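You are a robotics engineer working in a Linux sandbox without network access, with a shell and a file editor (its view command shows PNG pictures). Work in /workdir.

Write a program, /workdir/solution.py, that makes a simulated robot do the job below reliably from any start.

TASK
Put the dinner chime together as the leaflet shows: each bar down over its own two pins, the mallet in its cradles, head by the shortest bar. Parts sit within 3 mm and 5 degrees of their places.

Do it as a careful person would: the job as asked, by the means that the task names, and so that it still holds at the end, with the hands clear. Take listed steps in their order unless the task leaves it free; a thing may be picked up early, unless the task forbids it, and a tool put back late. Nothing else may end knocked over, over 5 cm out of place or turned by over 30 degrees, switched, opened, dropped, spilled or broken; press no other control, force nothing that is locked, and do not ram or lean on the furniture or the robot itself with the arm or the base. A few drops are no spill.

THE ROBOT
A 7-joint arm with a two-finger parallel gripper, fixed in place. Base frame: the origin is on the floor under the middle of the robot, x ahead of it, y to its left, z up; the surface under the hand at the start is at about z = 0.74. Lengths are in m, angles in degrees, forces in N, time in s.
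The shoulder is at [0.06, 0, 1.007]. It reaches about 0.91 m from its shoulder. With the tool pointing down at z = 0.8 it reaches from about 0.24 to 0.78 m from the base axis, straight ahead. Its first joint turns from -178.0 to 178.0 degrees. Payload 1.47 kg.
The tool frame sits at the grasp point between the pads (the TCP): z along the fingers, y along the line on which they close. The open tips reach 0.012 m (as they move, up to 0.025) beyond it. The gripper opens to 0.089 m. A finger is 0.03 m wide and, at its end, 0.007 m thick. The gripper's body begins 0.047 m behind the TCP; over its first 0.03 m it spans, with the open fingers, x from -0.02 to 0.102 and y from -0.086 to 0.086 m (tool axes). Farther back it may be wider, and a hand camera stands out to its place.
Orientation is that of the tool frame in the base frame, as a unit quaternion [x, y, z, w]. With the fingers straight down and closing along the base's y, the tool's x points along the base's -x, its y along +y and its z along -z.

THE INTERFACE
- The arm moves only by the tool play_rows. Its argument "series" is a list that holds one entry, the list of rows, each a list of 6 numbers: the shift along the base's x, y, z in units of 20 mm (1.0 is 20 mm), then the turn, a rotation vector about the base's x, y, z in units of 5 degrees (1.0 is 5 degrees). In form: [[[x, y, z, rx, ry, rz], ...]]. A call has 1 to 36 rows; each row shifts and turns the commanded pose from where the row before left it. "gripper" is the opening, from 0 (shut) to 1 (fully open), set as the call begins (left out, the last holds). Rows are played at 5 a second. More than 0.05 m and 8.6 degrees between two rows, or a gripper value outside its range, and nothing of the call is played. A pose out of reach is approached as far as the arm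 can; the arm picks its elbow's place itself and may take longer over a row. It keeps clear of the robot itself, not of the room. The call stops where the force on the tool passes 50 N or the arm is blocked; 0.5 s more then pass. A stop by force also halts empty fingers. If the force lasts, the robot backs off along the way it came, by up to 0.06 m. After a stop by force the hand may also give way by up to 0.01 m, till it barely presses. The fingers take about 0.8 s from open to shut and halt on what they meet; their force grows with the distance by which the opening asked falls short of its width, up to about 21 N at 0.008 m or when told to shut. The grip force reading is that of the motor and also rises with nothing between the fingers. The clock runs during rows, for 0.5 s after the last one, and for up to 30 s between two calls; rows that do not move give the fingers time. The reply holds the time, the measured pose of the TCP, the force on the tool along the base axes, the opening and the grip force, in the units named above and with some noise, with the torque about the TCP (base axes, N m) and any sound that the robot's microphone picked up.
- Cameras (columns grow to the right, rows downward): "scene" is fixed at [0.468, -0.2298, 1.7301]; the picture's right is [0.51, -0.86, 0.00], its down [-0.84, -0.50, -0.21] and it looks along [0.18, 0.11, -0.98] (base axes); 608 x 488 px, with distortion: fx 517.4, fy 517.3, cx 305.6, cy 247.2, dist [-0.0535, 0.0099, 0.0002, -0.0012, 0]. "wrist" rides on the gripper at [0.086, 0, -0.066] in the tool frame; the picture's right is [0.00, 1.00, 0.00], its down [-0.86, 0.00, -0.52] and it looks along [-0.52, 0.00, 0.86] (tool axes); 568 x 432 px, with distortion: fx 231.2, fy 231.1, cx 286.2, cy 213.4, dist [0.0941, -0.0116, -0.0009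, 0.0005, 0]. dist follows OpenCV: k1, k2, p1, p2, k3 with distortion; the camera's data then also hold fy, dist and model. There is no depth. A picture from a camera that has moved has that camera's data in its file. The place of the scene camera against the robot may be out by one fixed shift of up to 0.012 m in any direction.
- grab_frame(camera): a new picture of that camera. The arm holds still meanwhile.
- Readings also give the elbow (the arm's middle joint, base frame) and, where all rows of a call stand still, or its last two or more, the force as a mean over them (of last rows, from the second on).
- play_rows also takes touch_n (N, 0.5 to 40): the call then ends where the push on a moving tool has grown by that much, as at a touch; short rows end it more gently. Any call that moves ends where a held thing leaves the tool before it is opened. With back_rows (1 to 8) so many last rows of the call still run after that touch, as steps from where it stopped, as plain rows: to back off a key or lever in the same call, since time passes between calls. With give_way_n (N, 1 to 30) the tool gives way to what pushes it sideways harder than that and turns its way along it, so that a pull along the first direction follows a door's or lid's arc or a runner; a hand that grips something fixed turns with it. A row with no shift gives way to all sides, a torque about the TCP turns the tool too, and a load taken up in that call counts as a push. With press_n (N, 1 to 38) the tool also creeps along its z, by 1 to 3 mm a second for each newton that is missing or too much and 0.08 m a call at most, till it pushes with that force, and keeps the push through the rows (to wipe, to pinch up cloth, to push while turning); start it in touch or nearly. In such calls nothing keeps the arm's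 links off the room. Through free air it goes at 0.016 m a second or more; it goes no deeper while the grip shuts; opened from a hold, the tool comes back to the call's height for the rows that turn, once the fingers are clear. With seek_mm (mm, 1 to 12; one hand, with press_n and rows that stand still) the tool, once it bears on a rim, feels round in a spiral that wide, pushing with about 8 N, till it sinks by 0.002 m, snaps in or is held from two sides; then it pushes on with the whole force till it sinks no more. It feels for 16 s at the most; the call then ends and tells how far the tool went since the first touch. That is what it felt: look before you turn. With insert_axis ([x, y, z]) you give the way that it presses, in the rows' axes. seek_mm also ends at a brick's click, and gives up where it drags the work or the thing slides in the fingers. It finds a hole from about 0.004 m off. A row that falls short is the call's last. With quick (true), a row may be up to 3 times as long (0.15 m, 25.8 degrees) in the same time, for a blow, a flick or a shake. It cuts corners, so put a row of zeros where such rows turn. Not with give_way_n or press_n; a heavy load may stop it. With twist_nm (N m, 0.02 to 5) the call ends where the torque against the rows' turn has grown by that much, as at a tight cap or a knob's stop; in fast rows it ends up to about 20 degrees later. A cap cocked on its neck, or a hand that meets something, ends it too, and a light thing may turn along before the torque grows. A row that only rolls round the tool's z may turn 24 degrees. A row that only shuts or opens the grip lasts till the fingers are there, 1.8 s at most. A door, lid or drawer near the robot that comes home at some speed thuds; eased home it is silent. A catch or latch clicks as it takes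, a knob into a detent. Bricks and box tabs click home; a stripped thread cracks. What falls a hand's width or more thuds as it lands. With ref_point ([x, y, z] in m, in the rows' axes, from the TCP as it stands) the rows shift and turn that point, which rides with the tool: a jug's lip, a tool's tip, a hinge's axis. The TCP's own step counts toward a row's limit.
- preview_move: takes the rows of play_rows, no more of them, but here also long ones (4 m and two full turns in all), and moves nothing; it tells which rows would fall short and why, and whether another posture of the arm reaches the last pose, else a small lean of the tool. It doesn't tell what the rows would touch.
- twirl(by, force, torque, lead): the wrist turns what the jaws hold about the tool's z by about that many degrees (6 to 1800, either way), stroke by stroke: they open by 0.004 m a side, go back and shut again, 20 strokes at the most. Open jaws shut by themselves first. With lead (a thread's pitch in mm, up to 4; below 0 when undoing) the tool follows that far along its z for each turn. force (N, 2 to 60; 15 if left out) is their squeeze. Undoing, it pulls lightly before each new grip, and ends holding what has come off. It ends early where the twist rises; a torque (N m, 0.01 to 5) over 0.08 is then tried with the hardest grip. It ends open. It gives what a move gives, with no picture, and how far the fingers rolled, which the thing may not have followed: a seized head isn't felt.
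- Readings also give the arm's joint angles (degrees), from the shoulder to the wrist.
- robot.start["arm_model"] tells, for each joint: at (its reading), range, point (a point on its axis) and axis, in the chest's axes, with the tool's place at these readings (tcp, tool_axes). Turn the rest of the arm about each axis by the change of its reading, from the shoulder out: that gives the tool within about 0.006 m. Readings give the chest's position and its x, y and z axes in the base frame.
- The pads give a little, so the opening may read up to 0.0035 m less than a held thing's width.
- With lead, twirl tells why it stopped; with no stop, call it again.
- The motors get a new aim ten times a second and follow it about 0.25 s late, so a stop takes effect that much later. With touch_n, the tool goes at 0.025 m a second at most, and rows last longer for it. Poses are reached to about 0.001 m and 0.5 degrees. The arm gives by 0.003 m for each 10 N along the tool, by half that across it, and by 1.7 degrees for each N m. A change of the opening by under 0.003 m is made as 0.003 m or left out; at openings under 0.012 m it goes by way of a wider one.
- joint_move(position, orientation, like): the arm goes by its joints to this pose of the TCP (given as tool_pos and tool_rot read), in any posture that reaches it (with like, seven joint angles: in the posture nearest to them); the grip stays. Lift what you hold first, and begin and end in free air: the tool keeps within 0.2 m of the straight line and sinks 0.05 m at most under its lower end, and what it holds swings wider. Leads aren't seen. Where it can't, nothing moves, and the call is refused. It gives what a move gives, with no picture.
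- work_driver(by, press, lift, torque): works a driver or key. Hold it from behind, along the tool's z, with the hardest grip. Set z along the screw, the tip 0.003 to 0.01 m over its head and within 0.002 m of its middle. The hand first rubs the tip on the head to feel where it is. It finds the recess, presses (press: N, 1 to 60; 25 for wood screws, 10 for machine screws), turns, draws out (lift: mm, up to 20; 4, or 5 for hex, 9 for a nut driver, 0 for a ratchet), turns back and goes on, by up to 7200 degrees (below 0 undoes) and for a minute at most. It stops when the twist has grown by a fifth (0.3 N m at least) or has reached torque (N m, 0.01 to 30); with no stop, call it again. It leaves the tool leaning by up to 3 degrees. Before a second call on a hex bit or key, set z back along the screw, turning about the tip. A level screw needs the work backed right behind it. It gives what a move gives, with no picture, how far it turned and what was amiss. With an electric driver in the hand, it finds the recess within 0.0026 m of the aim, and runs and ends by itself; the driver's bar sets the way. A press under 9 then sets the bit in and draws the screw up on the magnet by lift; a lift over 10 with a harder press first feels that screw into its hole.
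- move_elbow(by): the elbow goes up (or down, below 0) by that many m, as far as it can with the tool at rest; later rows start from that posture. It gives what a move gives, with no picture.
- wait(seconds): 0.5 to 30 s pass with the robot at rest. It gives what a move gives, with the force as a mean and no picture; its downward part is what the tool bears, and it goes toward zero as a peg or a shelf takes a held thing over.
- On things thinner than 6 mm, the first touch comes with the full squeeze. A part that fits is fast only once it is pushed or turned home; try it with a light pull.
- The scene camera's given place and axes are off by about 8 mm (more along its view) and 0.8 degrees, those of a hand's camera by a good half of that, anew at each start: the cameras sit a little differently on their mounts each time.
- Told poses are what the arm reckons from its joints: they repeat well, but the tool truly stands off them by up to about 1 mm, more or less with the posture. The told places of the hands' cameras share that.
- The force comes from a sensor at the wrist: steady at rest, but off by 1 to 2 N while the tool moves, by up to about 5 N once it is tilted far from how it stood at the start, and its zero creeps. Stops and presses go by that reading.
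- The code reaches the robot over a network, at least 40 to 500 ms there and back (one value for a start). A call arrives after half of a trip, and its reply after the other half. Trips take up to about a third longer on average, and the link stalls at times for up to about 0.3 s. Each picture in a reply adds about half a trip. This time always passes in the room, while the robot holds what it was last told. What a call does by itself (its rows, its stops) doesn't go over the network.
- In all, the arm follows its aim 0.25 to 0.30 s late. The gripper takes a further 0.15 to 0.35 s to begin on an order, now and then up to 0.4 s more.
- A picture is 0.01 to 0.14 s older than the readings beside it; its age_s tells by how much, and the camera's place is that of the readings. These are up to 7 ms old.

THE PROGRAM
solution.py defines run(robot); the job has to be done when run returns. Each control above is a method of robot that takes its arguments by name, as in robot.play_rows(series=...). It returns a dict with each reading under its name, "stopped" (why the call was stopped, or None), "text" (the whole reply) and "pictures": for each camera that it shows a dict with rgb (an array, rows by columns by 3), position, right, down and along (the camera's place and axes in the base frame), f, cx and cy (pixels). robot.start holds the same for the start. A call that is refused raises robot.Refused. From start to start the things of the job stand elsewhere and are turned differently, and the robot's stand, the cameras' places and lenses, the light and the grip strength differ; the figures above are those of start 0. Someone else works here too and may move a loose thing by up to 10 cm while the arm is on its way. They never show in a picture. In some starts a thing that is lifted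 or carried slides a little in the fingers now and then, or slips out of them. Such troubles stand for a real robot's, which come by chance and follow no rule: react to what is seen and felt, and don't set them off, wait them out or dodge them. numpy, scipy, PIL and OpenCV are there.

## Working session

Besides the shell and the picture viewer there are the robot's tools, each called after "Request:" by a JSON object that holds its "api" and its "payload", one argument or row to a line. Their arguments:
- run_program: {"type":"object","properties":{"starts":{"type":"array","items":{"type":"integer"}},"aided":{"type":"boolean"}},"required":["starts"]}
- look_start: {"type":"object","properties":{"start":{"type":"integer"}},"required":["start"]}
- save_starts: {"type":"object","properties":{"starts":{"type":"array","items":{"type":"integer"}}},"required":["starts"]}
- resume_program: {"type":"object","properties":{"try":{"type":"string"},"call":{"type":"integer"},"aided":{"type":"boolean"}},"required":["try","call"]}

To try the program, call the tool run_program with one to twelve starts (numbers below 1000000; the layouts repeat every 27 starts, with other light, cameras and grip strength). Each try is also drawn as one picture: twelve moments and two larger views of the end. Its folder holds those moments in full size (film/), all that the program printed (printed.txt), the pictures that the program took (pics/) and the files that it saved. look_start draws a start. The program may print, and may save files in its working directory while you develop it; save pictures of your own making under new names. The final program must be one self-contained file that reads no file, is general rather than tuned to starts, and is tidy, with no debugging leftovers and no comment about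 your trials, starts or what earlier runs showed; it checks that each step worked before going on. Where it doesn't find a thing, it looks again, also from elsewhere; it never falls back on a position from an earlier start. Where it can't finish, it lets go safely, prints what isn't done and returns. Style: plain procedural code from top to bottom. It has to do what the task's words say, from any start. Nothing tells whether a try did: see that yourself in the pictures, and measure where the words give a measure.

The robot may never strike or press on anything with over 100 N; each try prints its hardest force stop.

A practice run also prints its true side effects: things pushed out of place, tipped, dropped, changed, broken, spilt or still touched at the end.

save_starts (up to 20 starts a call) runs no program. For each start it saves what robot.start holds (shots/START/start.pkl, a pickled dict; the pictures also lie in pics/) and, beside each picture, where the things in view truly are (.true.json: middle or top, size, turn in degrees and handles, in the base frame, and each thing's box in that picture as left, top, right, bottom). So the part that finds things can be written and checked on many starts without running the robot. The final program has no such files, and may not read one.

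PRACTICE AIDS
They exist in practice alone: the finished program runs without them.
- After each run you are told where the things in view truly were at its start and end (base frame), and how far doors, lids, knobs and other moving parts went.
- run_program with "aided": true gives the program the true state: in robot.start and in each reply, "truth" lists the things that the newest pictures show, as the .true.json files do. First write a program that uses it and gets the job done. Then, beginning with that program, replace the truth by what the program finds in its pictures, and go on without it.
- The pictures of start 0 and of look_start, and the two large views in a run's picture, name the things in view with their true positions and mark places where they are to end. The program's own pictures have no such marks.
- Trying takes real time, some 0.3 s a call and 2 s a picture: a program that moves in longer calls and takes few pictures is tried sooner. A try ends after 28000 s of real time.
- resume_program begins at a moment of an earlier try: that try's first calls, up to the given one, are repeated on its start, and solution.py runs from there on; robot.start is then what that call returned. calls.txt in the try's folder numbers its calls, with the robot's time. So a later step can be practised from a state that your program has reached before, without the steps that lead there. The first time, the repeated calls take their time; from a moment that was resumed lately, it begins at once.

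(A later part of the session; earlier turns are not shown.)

View /workdir/dev/a.png

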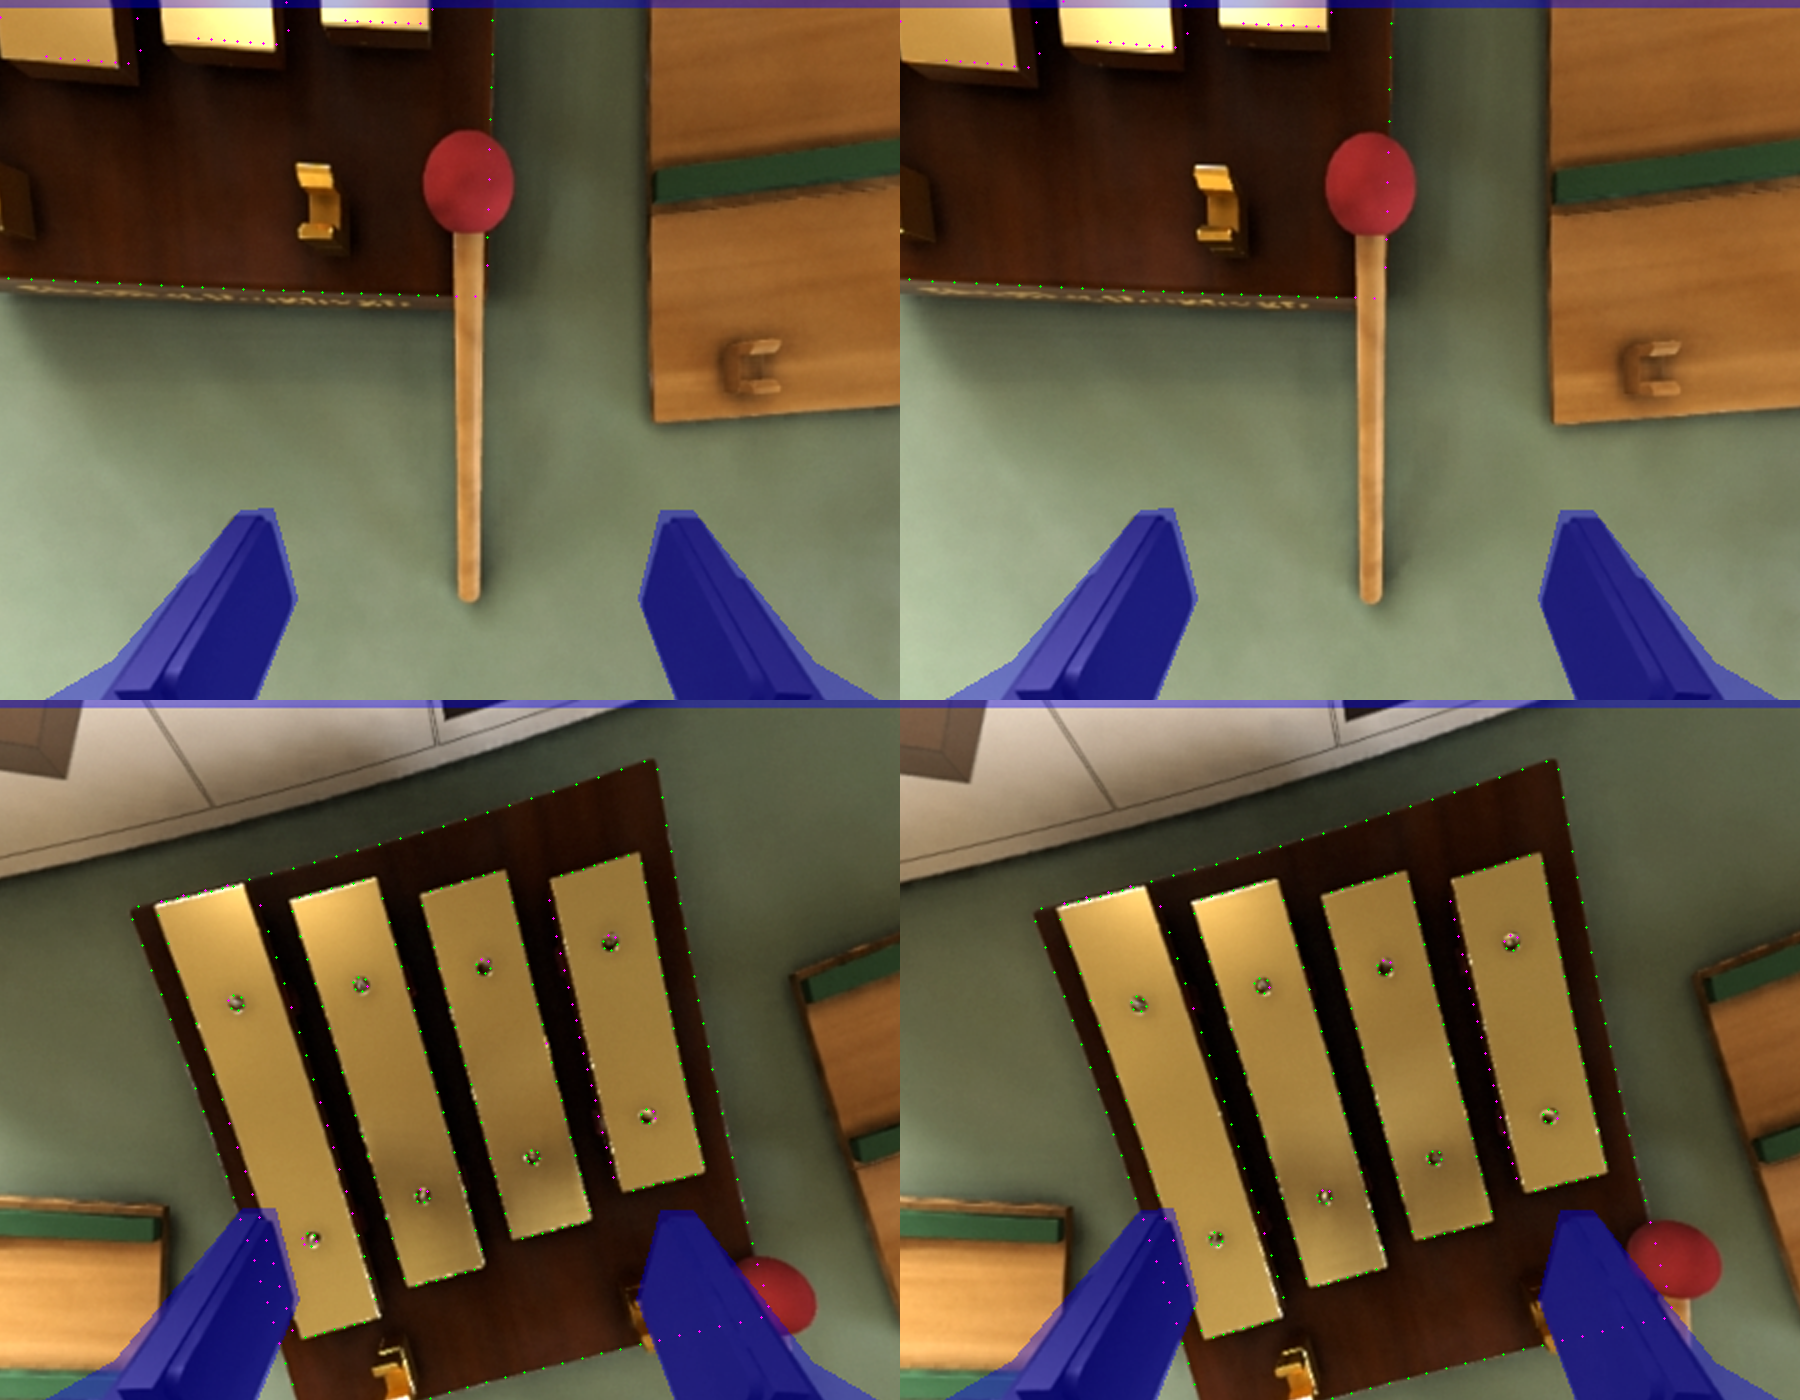

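```bash
cd /workdir && cat dev/p1_vision.py
```

```text
"""Put the dinner chime together: four bars over their pins, longest first, then the mallet in its cradles.

Poses are 4 x 4 matrices in the base frame. A bar's and the mallet's frame sits at its middle, x along it (toward
the mallet's head) and z up. The box's frame sits under its middle, x toward the shortest bar, y away from the cradles.
"""
import itertools

import cv2
import numpy as np
from scipy.ndimage import gaussian_filter1d
from scipy.spatial.transform import Rotation

# The parts, in metres.
NAMES = ["longest bar", "long bar", "short bar", "shortest bar", "mallet"]
LENGTHS = [0.170, 0.152, 0.135, 0.120, 0.190]
MALLET = 4
BAR_WIDTH, BAR_THICK, HOLE_RADIUS, HOLE_SHARE = 0.032, 0.009, 0.0027, 0.276
HEAD_X, HEAD_RADIUS, SHAFT_RADIUS = 0.081, 0.014, 0.005
BOX_X, BOX_Y, BOX_TOP, BOX_RIM, FELT_TOP, PIN_TOP = 0.1044, 0.1144, 0.044, 0.0423, 0.050, 0.065
FELT_X, FELT_Y, DISC_RADIUS = 0.017, 0.006, 0.012
SLOTS_X, SLOTS_Y = [-0.069, -0.023, 0.023, 0.069], 0.020
CRADLES_X, CRADLES_Y, CRADLED_Z, CRADLE_TOP = [-0.055, 0.050], -0.092, 0.060, 0.067
STRIPS_X = 0.040

# The arm and the hand.
SHOULDER = np.array([0.06, 0.0, 1.007])
WRIST_BACK, WRIST_ASIDE, MOST_STRETCH, LEAST_STRETCH, MOST_TWIST = 0.2468, 0.076, 0.646, 0.25, 160
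FULL_OPENING, FINGER_HALF = 0.0887, 0.015
FINGER_SHAPE = [(0, 0.007), (0.012, 0.008), (0.024, 0.009), (0.035, 0.011), (0.044, 0.020), (0.060, 0.034)]
HAND_BODY = [[x, y, z] for x, z in ((-0.02, -0.047), (0.04, -0.047), (0.102, -0.047), (-0.045, -0.08))
             for y in np.linspace(-0.086, 0.086, 9)]
USUAL_PITCH, CLEAR_HEIGHT = 25, 0.085

# Colour mixes that fall off across an edge, from inside to outside; ANY takes every change of colour.
ANY, DARK_WOOD, RED, NOT_RED = (0, 0, 0), (0.5, -1, 0), (1, -1, 0), (-1, 1, 0)

state = {}


# ---------------------------------------------------------------- geometry

def shift(x=0.0, y=0.0, z=0.0):
    pose = np.eye(4)
    pose[:3, 3] = x, y, z
    return pose


def turn(axis, degrees):
    pose = np.eye(4)
    pose[:3, :3] = Rotation.from_euler(axis, degrees, degrees=True).as_matrix()
    return pose


def twist(six):
    """The pose for a shift and a rotation vector."""
    pose = shift(*six[:3])
    pose[:3, :3] = cv2.Rodrigues(np.array(six[3:], float))[0]
    return pose


def carry(pose, points):
    return np.asarray(points, float) @ pose[:3, :3].T + pose[:3, 3]


def unit(vectors):
    return vectors / (np.linalg.norm(vectors, axis=-1, keepdims=True) + 1e-12)


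def wrap(degrees):
    return (degrees + 180) % 360 - 180


def bearing(vector):
    return np.degrees(np.arctan2(vector[1], vector[0]))


def pose_along(middle, direction):
    """A pose with x along the direction and y level."""
    slope = np.degrees(np.arcsin(unit(direction)[2]))
    return shift(*middle) @ turn("z", bearing(direction)) @ turn("y", -slope)


def seat(box, part):
    """Where a part belongs."""
    if part == MALLET:
        return box @ shift(0, CRADLES_Y, CRADLED_Z)
    return box @ shift(SLOTS_X[part], SLOTS_Y, FELT_TOP + BAR_THICK / 2) @ turn("z", 90)


def over_box(point, margin=0.0):
    if state["box"] is None:
        return False
    x, y, _ = carry(np.linalg.inv(state["box"]), point)
    return abs(x) < BOX_X + margin and abs(y) < BOX_Y + margin


def tip_length(opening):
    """How far the finger tips reach beyond the TCP; they swing on links 55 mm long."""
    return np.sqrt(0.055 ** 2 - (opening / 2 - 0.0089) ** 2) - 0.030


def finger_points(opening, side):
    """The corners of one finger in the tool frame."""
    return np.array([[x, side * (opening / 2 + out), tip_length(opening) - back]
                     for back, thick in FINGER_SHAPE for x in (-FINGER_HALF, 0, FINGER_HALF) for out in (0, thick)])


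# ---------------------------------------------------------------- pictures

def make_view(picture, opening=None):
    """A picture with its camera. Given the opening, it is the wrist's: the hand is masked, the mount corrected."""
    left, _, right = np.linalg.svd(np.array([picture["right"], picture["down"], picture["along"]], float).T)
    told = shift(*picture["position"])
    told[:3, :3] = left @ right
    view = {"rgb": np.asarray(picture["rgb"], np.float32), "told": told, "camera": told, "wrist": opening is not None,
            "lens": (picture["f"], picture.get("fy", picture["f"]), picture["cx"], picture["cy"]),
            "dist": picture.get("dist", np.zeros(5))}
    view["clear"] = np.zeros(view["rgb"].shape[:2], np.uint8)
    view["clear"][4:-4, 4:-4] = 1
    if view["wrist"]:
        view["camera"] = told @ state["mount_error"]
        mounted = state["mount"] @ state["mount_error"]
        body = [[x, y, -0.047] for x in (0.0, 0.035) for y in (-0.07, 0, 0.07)] + [[0.03, 0, -0.062]]
        parts = [body]
        for side in (-1, 1):
            finger = finger_points(opening, side)
            link = [[x, side * y, -0.06] for x in (-0.018, 0.018) for y in (0.035, 0.08)]
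            parts += [finger[:24], finger[18:], np.vstack([finger[30:], link])]
        for points in parts:
            outline = project(view, np.array(points), mounted).round().astype(np.int32)
            cv2.fillConvexPoly(view["clear"], cv2.convexHull(outline), 0)
    return view


def project(view, points, camera=None):
    camera = view["camera"] if camera is None else camera
    local = (points - camera[:3, 3]) @ camera[:3, :3]
    depth = np.maximum(local[..., 2], 1e-3)
    x, y = np.clip(local[..., 0] / depth, -1.6, 1.6), np.clip(local[..., 1] / depth, -1.6, 1.6)
    k1, k2, p1, p2, k3 = view["dist"]
    fx, fy, cx, cy = view["lens"]
    r2 = x * x + y * y
    gain = 1 + r2 * (k1 + r2 * (k2 + r2 * k3))
    return np.stack([fx * (x * gain + 2 * p1 * x * y + p2 * (r2 + 2 * x * x)) + cx,
                     fy * (y * gain + p1 * (r2 + 2 * y * y) + 2 * p2 * x * y) + cy], -1)


def sample(image, pixels, mode=cv2.INTER_LINEAR):
    pixels = pixels.astype(np.float32)
    return cv2.remap(image, pixels[..., 0], pixels[..., 1], mode)


def in_sight(view, pixels):
    return sample(view["clear"], pixels[None], cv2.INTER_NEAREST)[0] > 0


def at_height(view, point, z):
    """The point on the same line of sight at another height."""
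    eye = view["camera"][:3, 3]
    return eye + (point - eye) * (z - eye[2]) / (point[2] - eye[2])


def plan_view(view, z, cell):
    """The work area as from straight above, on the plane at z: its colours, what is in sight, and its points."""
    eye = view["camera"][:3, 3]
    span = 2.0 * (eye[2] - z)
    xs = np.arange(max(0.15, eye[0] - span), min(0.98, eye[0] + span), cell)
    ys = np.arange(max(-0.85, eye[1] - span), min(0.45, eye[1] + span), cell)
    points = np.stack(np.broadcast_arrays(xs[None, :], ys[:, None], z), -1).astype(np.float32)
    pixels = project(view, points)
    return sample(view["rgb"], pixels), sample(view["clear"], pixels, cv2.INTER_NEAREST) > 0, points


def peaks(score, least, apart, most):
    """Rows and columns of the highest local maxima."""
    rows, columns = np.nonzero((score >= cv2.dilate(score, np.ones((apart, apart)))) & (score > least))
    order = np.argsort(-score[rows, columns])[:most]
    return list(zip(rows[order], columns[order]))


# ---------------------------------------------------------------- fitting outlines to pictures
# An outline is a table with one row for each point: place, tangent, outward normal, colour mix, least contrast.

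def edge_row(place, tangent, outward, mix, least):
    return np.concatenate([place, tangent, outward, mix, [least]])


def block_edges(eye, middle, half, top, foot, counts, mix, least):
    """The silhouette of an upright block; without a foot, its sides that face the eye are left out."""
    rows = []
    for axis, side in itertools.product((0, 1), (-1, 1)):
        outward, tangent = np.eye(3)[axis] * side, np.eye(3)[1 - axis]
        centre = np.array([middle[0], middle[1], top]) + outward * half[axis]
        if (eye - centre) @ outward > 0:
            if foot is None:
                continue
            centre[2] = foot
        for along in np.linspace(-1, 1, counts[axis]) * (half[1 - axis] - 0.004):
            rows.append(edge_row(centre + along * tangent, tangent, outward, mix, least))
    return rows


def ring_edges(centre, radius, count, mix, least, first=(1, 0, 0), second=(0, 1, 0)):
    rows = []
    for angle in np.arange(count) * 2 * np.pi / count:
        outward = np.cos(angle) * np.array(first) + np.sin(angle) * np.array(second)
        tangent = np.cos(angle) * np.array(second) - np.sin(angle) * np.array(first)
        rows.append(edge_row(centre + radius * outward, tangent, outward, mix, least))
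    return rows


def box_outline(eye, covered=()):
    rows = block_edges(eye, (0, 0), (BOX_X, BOX_Y), BOX_RIM, 0.0, (24, 24), DARK_WOOD, 4)
    for bar, x in enumerate(SLOTS_X):
        if bar not in covered:
            rows += ring_edges(np.array([x, SLOTS_Y, BOX_TOP]), DISC_RADIUS, 8, NOT_RED, 2)
            for side in (-1, 1):
                middle = (x, SLOTS_Y + side * HOLE_SHARE * LENGTHS[bar])
                rows += block_edges(eye, middle, (FELT_X, FELT_Y), FELT_TOP, None, (2, 6), RED, 7)
    return np.array(rows)


def bar_outline(eye, bar):
    half = (LENGTHS[bar] / 2, BAR_WIDTH / 2)
    rows = block_edges(eye, (0, 0), half, BAR_THICK / 2, -BAR_THICK / 2, (7, 18), ANY, 6)
    for side in (-1, 1):
        rows += ring_edges(np.array([side * HOLE_SHARE * LENGTHS[bar], 0, BAR_THICK / 2]), HOLE_RADIUS, 6, ANY, 6)
    return np.array(rows)


def mallet_outline(eye):
    axis, head = np.array([1.0, 0, 0]), np.array([HEAD_X, 0, 0])
    sight, distance = unit(head - eye), np.linalg.norm(head - eye)
    across = unit(np.cross(sight, axis))
    radius = HEAD_RADIUS / np.sqrt(1 - min(HEAD_RADIUS / distance, 0.5) ** 2)
    rows = ring_edges(head, radius, 28, RED, 5, np.cross(across, sight), across)
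    rows = [row for row in rows if row[6] > -0.8]
    for x, side in itertools.product(np.linspace(-0.088, 0.060, 16), (-1, 1)):
        rows.append(edge_row(axis * x + side * SHAFT_RADIUS * across, axis, side * across, ANY, 4))
    for aside in np.linspace(-0.0015, 0.0015, 5):
        rows.append(edge_row(-axis * LENGTHS[MALLET] / 2 + aside * across, across, -axis, ANY, 4))
    return np.array(rows)


def part_outline(part):
    return mallet_outline if part == MALLET else lambda eye: bar_outline(eye, part)


def trace(view, pose, outline_of, reach):
    """Look for the edge within reach pixels of each point of an outline."""
    outline = outline_of(carry(np.linalg.inv(pose), view["camera"][:3, 3]))
    outline = outline[in_sight(view, project(view, carry(pose, outline[:, :3])))]
    if len(outline) < 12:
        return None
    places, mixes = outline[:, :3], outline[:, 9:12]
    pixels, ahead, outside = (project(view, carry(pose, places + 1e-4 * step))
                              for step in (0, outline[:, 3:6], outline[:, 6:9]))
    along = unit(ahead - pixels)
    across = along[:, ::-1] * [1, -1]
    across *= np.sign(np.sum((outside - pixels) * across, 1))[:, None]
    steps = np.arange(-reach - 2, reach + 2.01, 0.25)
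    line = pixels[:, None] + across[:, None] * steps[:, None]
    profile = sum(sample(view["rgb"], line + aside * along[:, None], cv2.INTER_CUBIC) for aside in (-1, 0, 1)) / 3
    fall = -4 * gaussian_filter1d(profile, 3, axis=1, order=1)
    contrast = np.where(mixes.any(1)[:, None], np.einsum("nsc,nc->ns", fall, mixes), np.linalg.norm(fall, axis=2))
    before, here, after = contrast[:, 7:-9], contrast[:, 8:-8], contrast[:, 9:-7]
    merit = here * (here >= before) * (here >= after) * np.exp(-0.5 * (steps[8:-8] / reach) ** 2)
    best = np.arange(len(outline)), merit.argmax(1)
    bend = np.minimum(before[best] - 2 * here[best] + after[best], -1e-6)
    offset = steps[8:-8][best[1]] + np.clip(0.125 * (before[best] - after[best]) / bend, -0.25, 0.25)
    found = (merit[best] > 0) & (here[best] > outline[:, 12])
    return {"view": view, "places": places, "across": across, "pixels": pixels + across * offset[:, None],
            "found": found, "endwise": np.abs(outline[:, 6]) > 0.7}


def misses(edges, pose, camera=None):
    """How many pixels the outline at this pose lies off the traced edges; a constant where none was found."""
    pixels = project(edges["view"], carry(pose, edges["places"]), camera)
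    return np.where(edges["found"], np.sum((pixels - edges["pixels"]) * edges["across"], 1), 9.0)


def agreement(edges, miss):
    """The share of an outline that lies on edges; its ends count as much as its sides."""
    close = np.abs(miss) < 0.8
    return np.mean([close[group].sum() / max(group.sum(), 4) for group in (edges["endwise"], ~edges["endwise"])])


def settle(misses_at, values, spreads, tolerance):
    """Robust least squares for values that are expected within spreads of zero."""
    for _ in range(4):
        miss = misses_at(values)
        slopes = np.array([misses_at(values + 1e-6 * step) - miss for step in np.eye(len(values))]).T / 1e-6
        weighted = slopes.T / (1 + (miss / tolerance) ** 2) / tolerance ** 2
        values = values - np.linalg.solve(weighted @ slopes + np.diag(spreads ** -2.0),
                                          weighted @ miss + values / spreads ** 2)
    return values


def fit(view, start, outline_of, spreads, reaches):
    """Move a pose until its outline lies on the picture's edges. Gives the pose and the share that does."""
    values = np.zeros(6)
    for reach in reaches:
        edges = trace(view, start @ twist(values), outline_of, reach)
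        if edges is None:
            return start, 0.0
        values = settle(lambda six: misses(edges, start @ twist(six)), values, np.array(spreads), reach / 4)
    pose = start @ twist(values)
    return pose, agreement(edges, misses(edges, pose))


def fit_box(view, start, covered, reaches=(10, 6, 3, 2, 2)):
    level = shift(start[0, 3], start[1, 3], state["table"]) @ turn("z", bearing(start[:3, 0]))
    spreads = [0.02, 0.02, 0.0005, 0.001, 0.001, 0.2] if view["wrist"] else [0.02, 0.02, 0.01, 0.01, 0.01, 0.2]
    return fit(view, level, lambda eye: box_outline(eye, covered), spreads, reaches)


def measure_mount(views, box):
    """Find the wrist camera's mounting error and the table's height from views of the box from several sides."""
    def poses(values, index):
        own = twist(values[12 + 6 * index:18 + 6 * index])
        return box @ twist(values[6:12]), views[index]["told"] @ twist(values[:6]) @ own

    spreads = np.array([0.004] * 3 + [0.008] * 3 + [0.02, 0.02, 0.002, 1e-4, 1e-4, 0.2]
                       + ([0.0004] * 3 + [0.0005] * 3) * len(views))
    values = np.zeros(len(spreads))
    for reach in (12, 8, 4, 3, 2, 2):
        traced = {}
        for index, view in enumerate(views):
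            pose, camera = poses(values, index)
            edges = trace(dict(view, camera=camera), pose, box_outline, reach)
            if edges is None:
                return None
            traced[index] = edges
        values = settle(lambda v: np.concatenate([misses(e, *poses(v, i)) for i, e in traced.items()]),
                        values, spreads, reach / 4)
    share = min(agreement(e, misses(e, *poses(values, i))) for i, e in traced.items())
    return (twist(values[:6]), box @ twist(values[6:12])) if share > 0.55 else None


# ---------------------------------------------------------------- finding things anywhere in a picture

def redness(rgb):
    return (rgb[..., 0] - 2 * rgb[..., 1] + rgb[..., 2]) / (rgb.sum(-1) + 40)


def find_box(view):
    """Match the pattern of dark wood, red felts and seated bars at every turn, then fit the best."""
    cell, covered = 0.003, state["seated"]
    rgb, clear, points = plan_view(view, state["table"] + FELT_TOP, cell)
    offsets = np.arange(-56, 57) * cell
    if min(rgb.shape[:2]) <= len(offsets):
        return None
    red, green = rgb[..., 0], rgb[..., 1]
    felt = np.clip((redness(rgb) - 0.2) / 0.1, 0, 1) * clear
    wood = np.clip((red / (green + 2) - 1.2) / 0.3, 0, 1) * np.clip((75 - green) / 30, 0, 1) * clear
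    maps = cv2.copyMakeBorder(np.dstack([wood, felt]).astype(np.float32), 56, 56, 56, 56, cv2.BORDER_CONSTANT)
    x, y = np.meshgrid(offsets, offsets)
    pattern = np.zeros(x.shape + (2,), np.float32)
    pattern[(abs(x) < BOX_X + 0.02) & (abs(y) < BOX_Y + 0.02)] = -1, 0
    pattern[(abs(x) < BOX_X) & (abs(y) < BOX_Y)] = 1, -0.5
    for bar, slot in enumerate(SLOTS_X):
        in_line, along = abs(x - slot) < FELT_X, abs(y - SLOTS_Y)
        if bar in covered:
            pattern[in_line & (along < LENGTHS[bar] / 2)] = -1, 0
        else:
            pattern[in_line & (abs(along - HOLE_SHARE * LENGTHS[bar]) < FELT_Y)] = 0, 5
    guesses = []
    for yaw in range(0, 360, 4):
        turned = cv2.warpAffine(pattern, cv2.getRotationMatrix2D((56, 56), -yaw, 1), x.shape)
        _, score, _, (column, row) = cv2.minMaxLoc(cv2.matchTemplate(maps, turned, cv2.TM_CCORR))
        guesses.append((score, yaw, points[row, column]))
    tried, fits = [], []
    for _, yaw, point in sorted(guesses, key=lambda guess: -guess[0]):
        if len(tried) < 4 and all(abs(wrap(yaw - other)) > 30 for other in tried):
            tried.append(yaw)
            fits.append(fit_box(view, shift(*point) @ turn("z", yaw), covered, (6, 4, 3, 2)))
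    pose, share = max(fits, key=lambda result: result[1])
    return pose if share > 0.5 else None


def find_holes(view, z):
    """Small dark spots with brass all round them."""
    rgb, clear, points = plan_view(view, z, 0.001)
    smooth = cv2.GaussianBlur(rgb, (0, 0), 1.2)
    light = (smooth[..., 0] + smooth[..., 1]) / 2
    ring = np.zeros((17, 17), np.uint8)
    cv2.circle(ring, (8, 8), 7, 1)
    around = cv2.filter2D(smooth, -1, ring / ring.sum())
    brassy = (around[..., 0] > 0.98 * around[..., 1]) & (around[..., 1] > 0.6 * around[..., 0])
    brassy &= (around[..., 2] < 0.75 * around[..., 0]) | (around[..., 0] > 230)
    score = (cv2.erode(light, ring) - light) / (around[..., 0] + 25) * (brassy & clear)
    return [points[peak].astype(float) for peak in peaks(score.astype(np.float32), 0.08, 9, 30)]


def find_bars(view):
    """Try every pair of holes as every bar. Gives the pose of each bar that is found."""
    table, eye = state["table"], view["camera"][:3, 3]
    plane = table + 0.02
    tilt = 0.15 if view["wrist"] and eye[2] - table < 0.3 else 0.01
    results = []
    for first, second in itertools.combinations(find_holes(view, plane), 2):
        middle, apart = (first + second) / 2, np.linalg.norm(second - first)
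        on_box = over_box(at_height(view, middle, table + PIN_TOP), 0.06)
        fits = []
        for bar in range(MALLET):
            top = eye[2] - (eye[2] - plane) * 2 * HOLE_SHARE * LENGTHS[bar] / apart
            doubt = 0.004 + 0.035 * (eye[2] - plane)
            if not table + BAR_THICK - doubt < top < table + (0.085 if on_box else 0.035) + doubt:
                continue
            start = pose_along(at_height(view, middle, top), second - first) @ shift(z=-BAR_THICK / 2)
            if looks_like_brass(view, start, bar):
                spreads = [0.01, 0.01, 0.02, tilt / 3, tilt, 0.05]
                fits.append(fit(view, start, part_outline(bar), spreads, (4, 3, 2, 2)) + (bar,))
        if fits:
            results.append(max(fits, key=lambda result: result[1]))
    return {bar: pose for pose, share, bar in sorted(results, key=lambda result: result[1]) if share > 0.6}


def looks_like_brass(view, pose, bar):
    """Whether the top of a bar at this pose would show yellow or a highlight from end to end."""
    places = [[x * LENGTHS[bar], y, BAR_THICK / 2] for x in np.linspace(-0.45, 0.45, 13) for y in (-0.009, 0.009)]
    pixels = project(view, carry(pose, places))
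    red, green, blue = sample(view["rgb"], pixels[None])[0][in_sight(view, pixels)].T
    brassy = (red > 0.98 * green) & (green > 0.55 * red) & ((blue < 0.75 * red) | (red > 230))
    return len(red) > 15 and brassy.mean() > 0.85


def find_mallet(view):
    """A round red head, with a pale shaft running from it."""
    table, cell = state["table"], 0.001
    rgb, clear, points = plan_view(view, table + HEAD_RADIUS, cell)
    red = (np.clip((redness(rgb) - 0.12) / 0.1, 0, 1) * clear).astype(np.float32)
    radii = np.hypot(*np.mgrid[-30:31, -30:31]) * cell
    inner, outer = radii < 0.011, (radii > 0.022) & (radii < 0.028)
    score = cv2.filter2D(red, -1, inner / inner.sum() - outer / outer.sum())
    results = []
    for peak in peaks(score, 0.6, 31, 4):
        row, column = peak
        patch = np.s_[max(row - 22, 0):row + 23, max(column - 22, 0):column + 23]
        spot = np.average(points[patch].reshape(-1, 3), 0, red[patch].ravel() ** 2)
        raised = at_height(view, spot, table + CRADLED_Z)
        heads = [at_height(view, spot, table + HEAD_RADIUS)] + [raised] * int(over_box(raised, 0.05))
        for head in heads:
            for slope in (-3, 5) if head is not raised else (-15, 0):
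                start = aim_shaft(view, head, slope)
                spreads = [0.01, 0.01, 0.01, 1e-4, 0.1 if view["wrist"] else 0.01, 0.05]
                results.append(fit(view, start, mallet_outline, spreads, (4, 3, 2, 2)))
    pose, share = max(results, key=lambda result: result[1], default=(None, 0))
    return pose if share > 0.6 else None


def aim_shaft(view, head, slope):
    """The mallet's pose with its head here and its tail rising by slope, turned to where a shaft shows best."""
    angles, rise = np.radians(np.arange(0, 360, 0.75)), np.radians(slope)
    tails = np.stack([np.cos(angles) * np.cos(rise), np.sin(angles) * np.cos(rise), 0 * angles + np.sin(rise)], 1)
    sides = np.stack([-np.sin(angles), np.cos(angles), 0 * angles], 1)
    line = head + tails[:, None] * np.linspace(0.022, 0.165, 30)[:, None]
    pixels = [project(view, line + aside * sides[:, None]) for aside in (0, -0.008, 0.008)]
    middle, left, right = (sample(view["rgb"], place) for place in pixels)
    woody = (middle[..., 0] > middle[..., 1]) & (middle[..., 1] > 1.15 * middle[..., 2])
    ridge = np.minimum(np.linalg.norm(middle - left, axis=2), np.linalg.norm(middle - right, axis=2))
    score = np.sqrt(np.minimum(ridge, 60)) * woody * sample(view["clear"], pixels[0], cv2.INTER_NEAREST)
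    tail = tails[gaussian_filter1d(score.mean(1), 1, mode="wrap").argmax()]
    return pose_along(head + HEAD_X * tail, -tail)


def find_parts(view):
    found, mallet = find_bars(view), find_mallet(view)
    if mallet is not None:
        found[MALLET] = mallet
    return found
```

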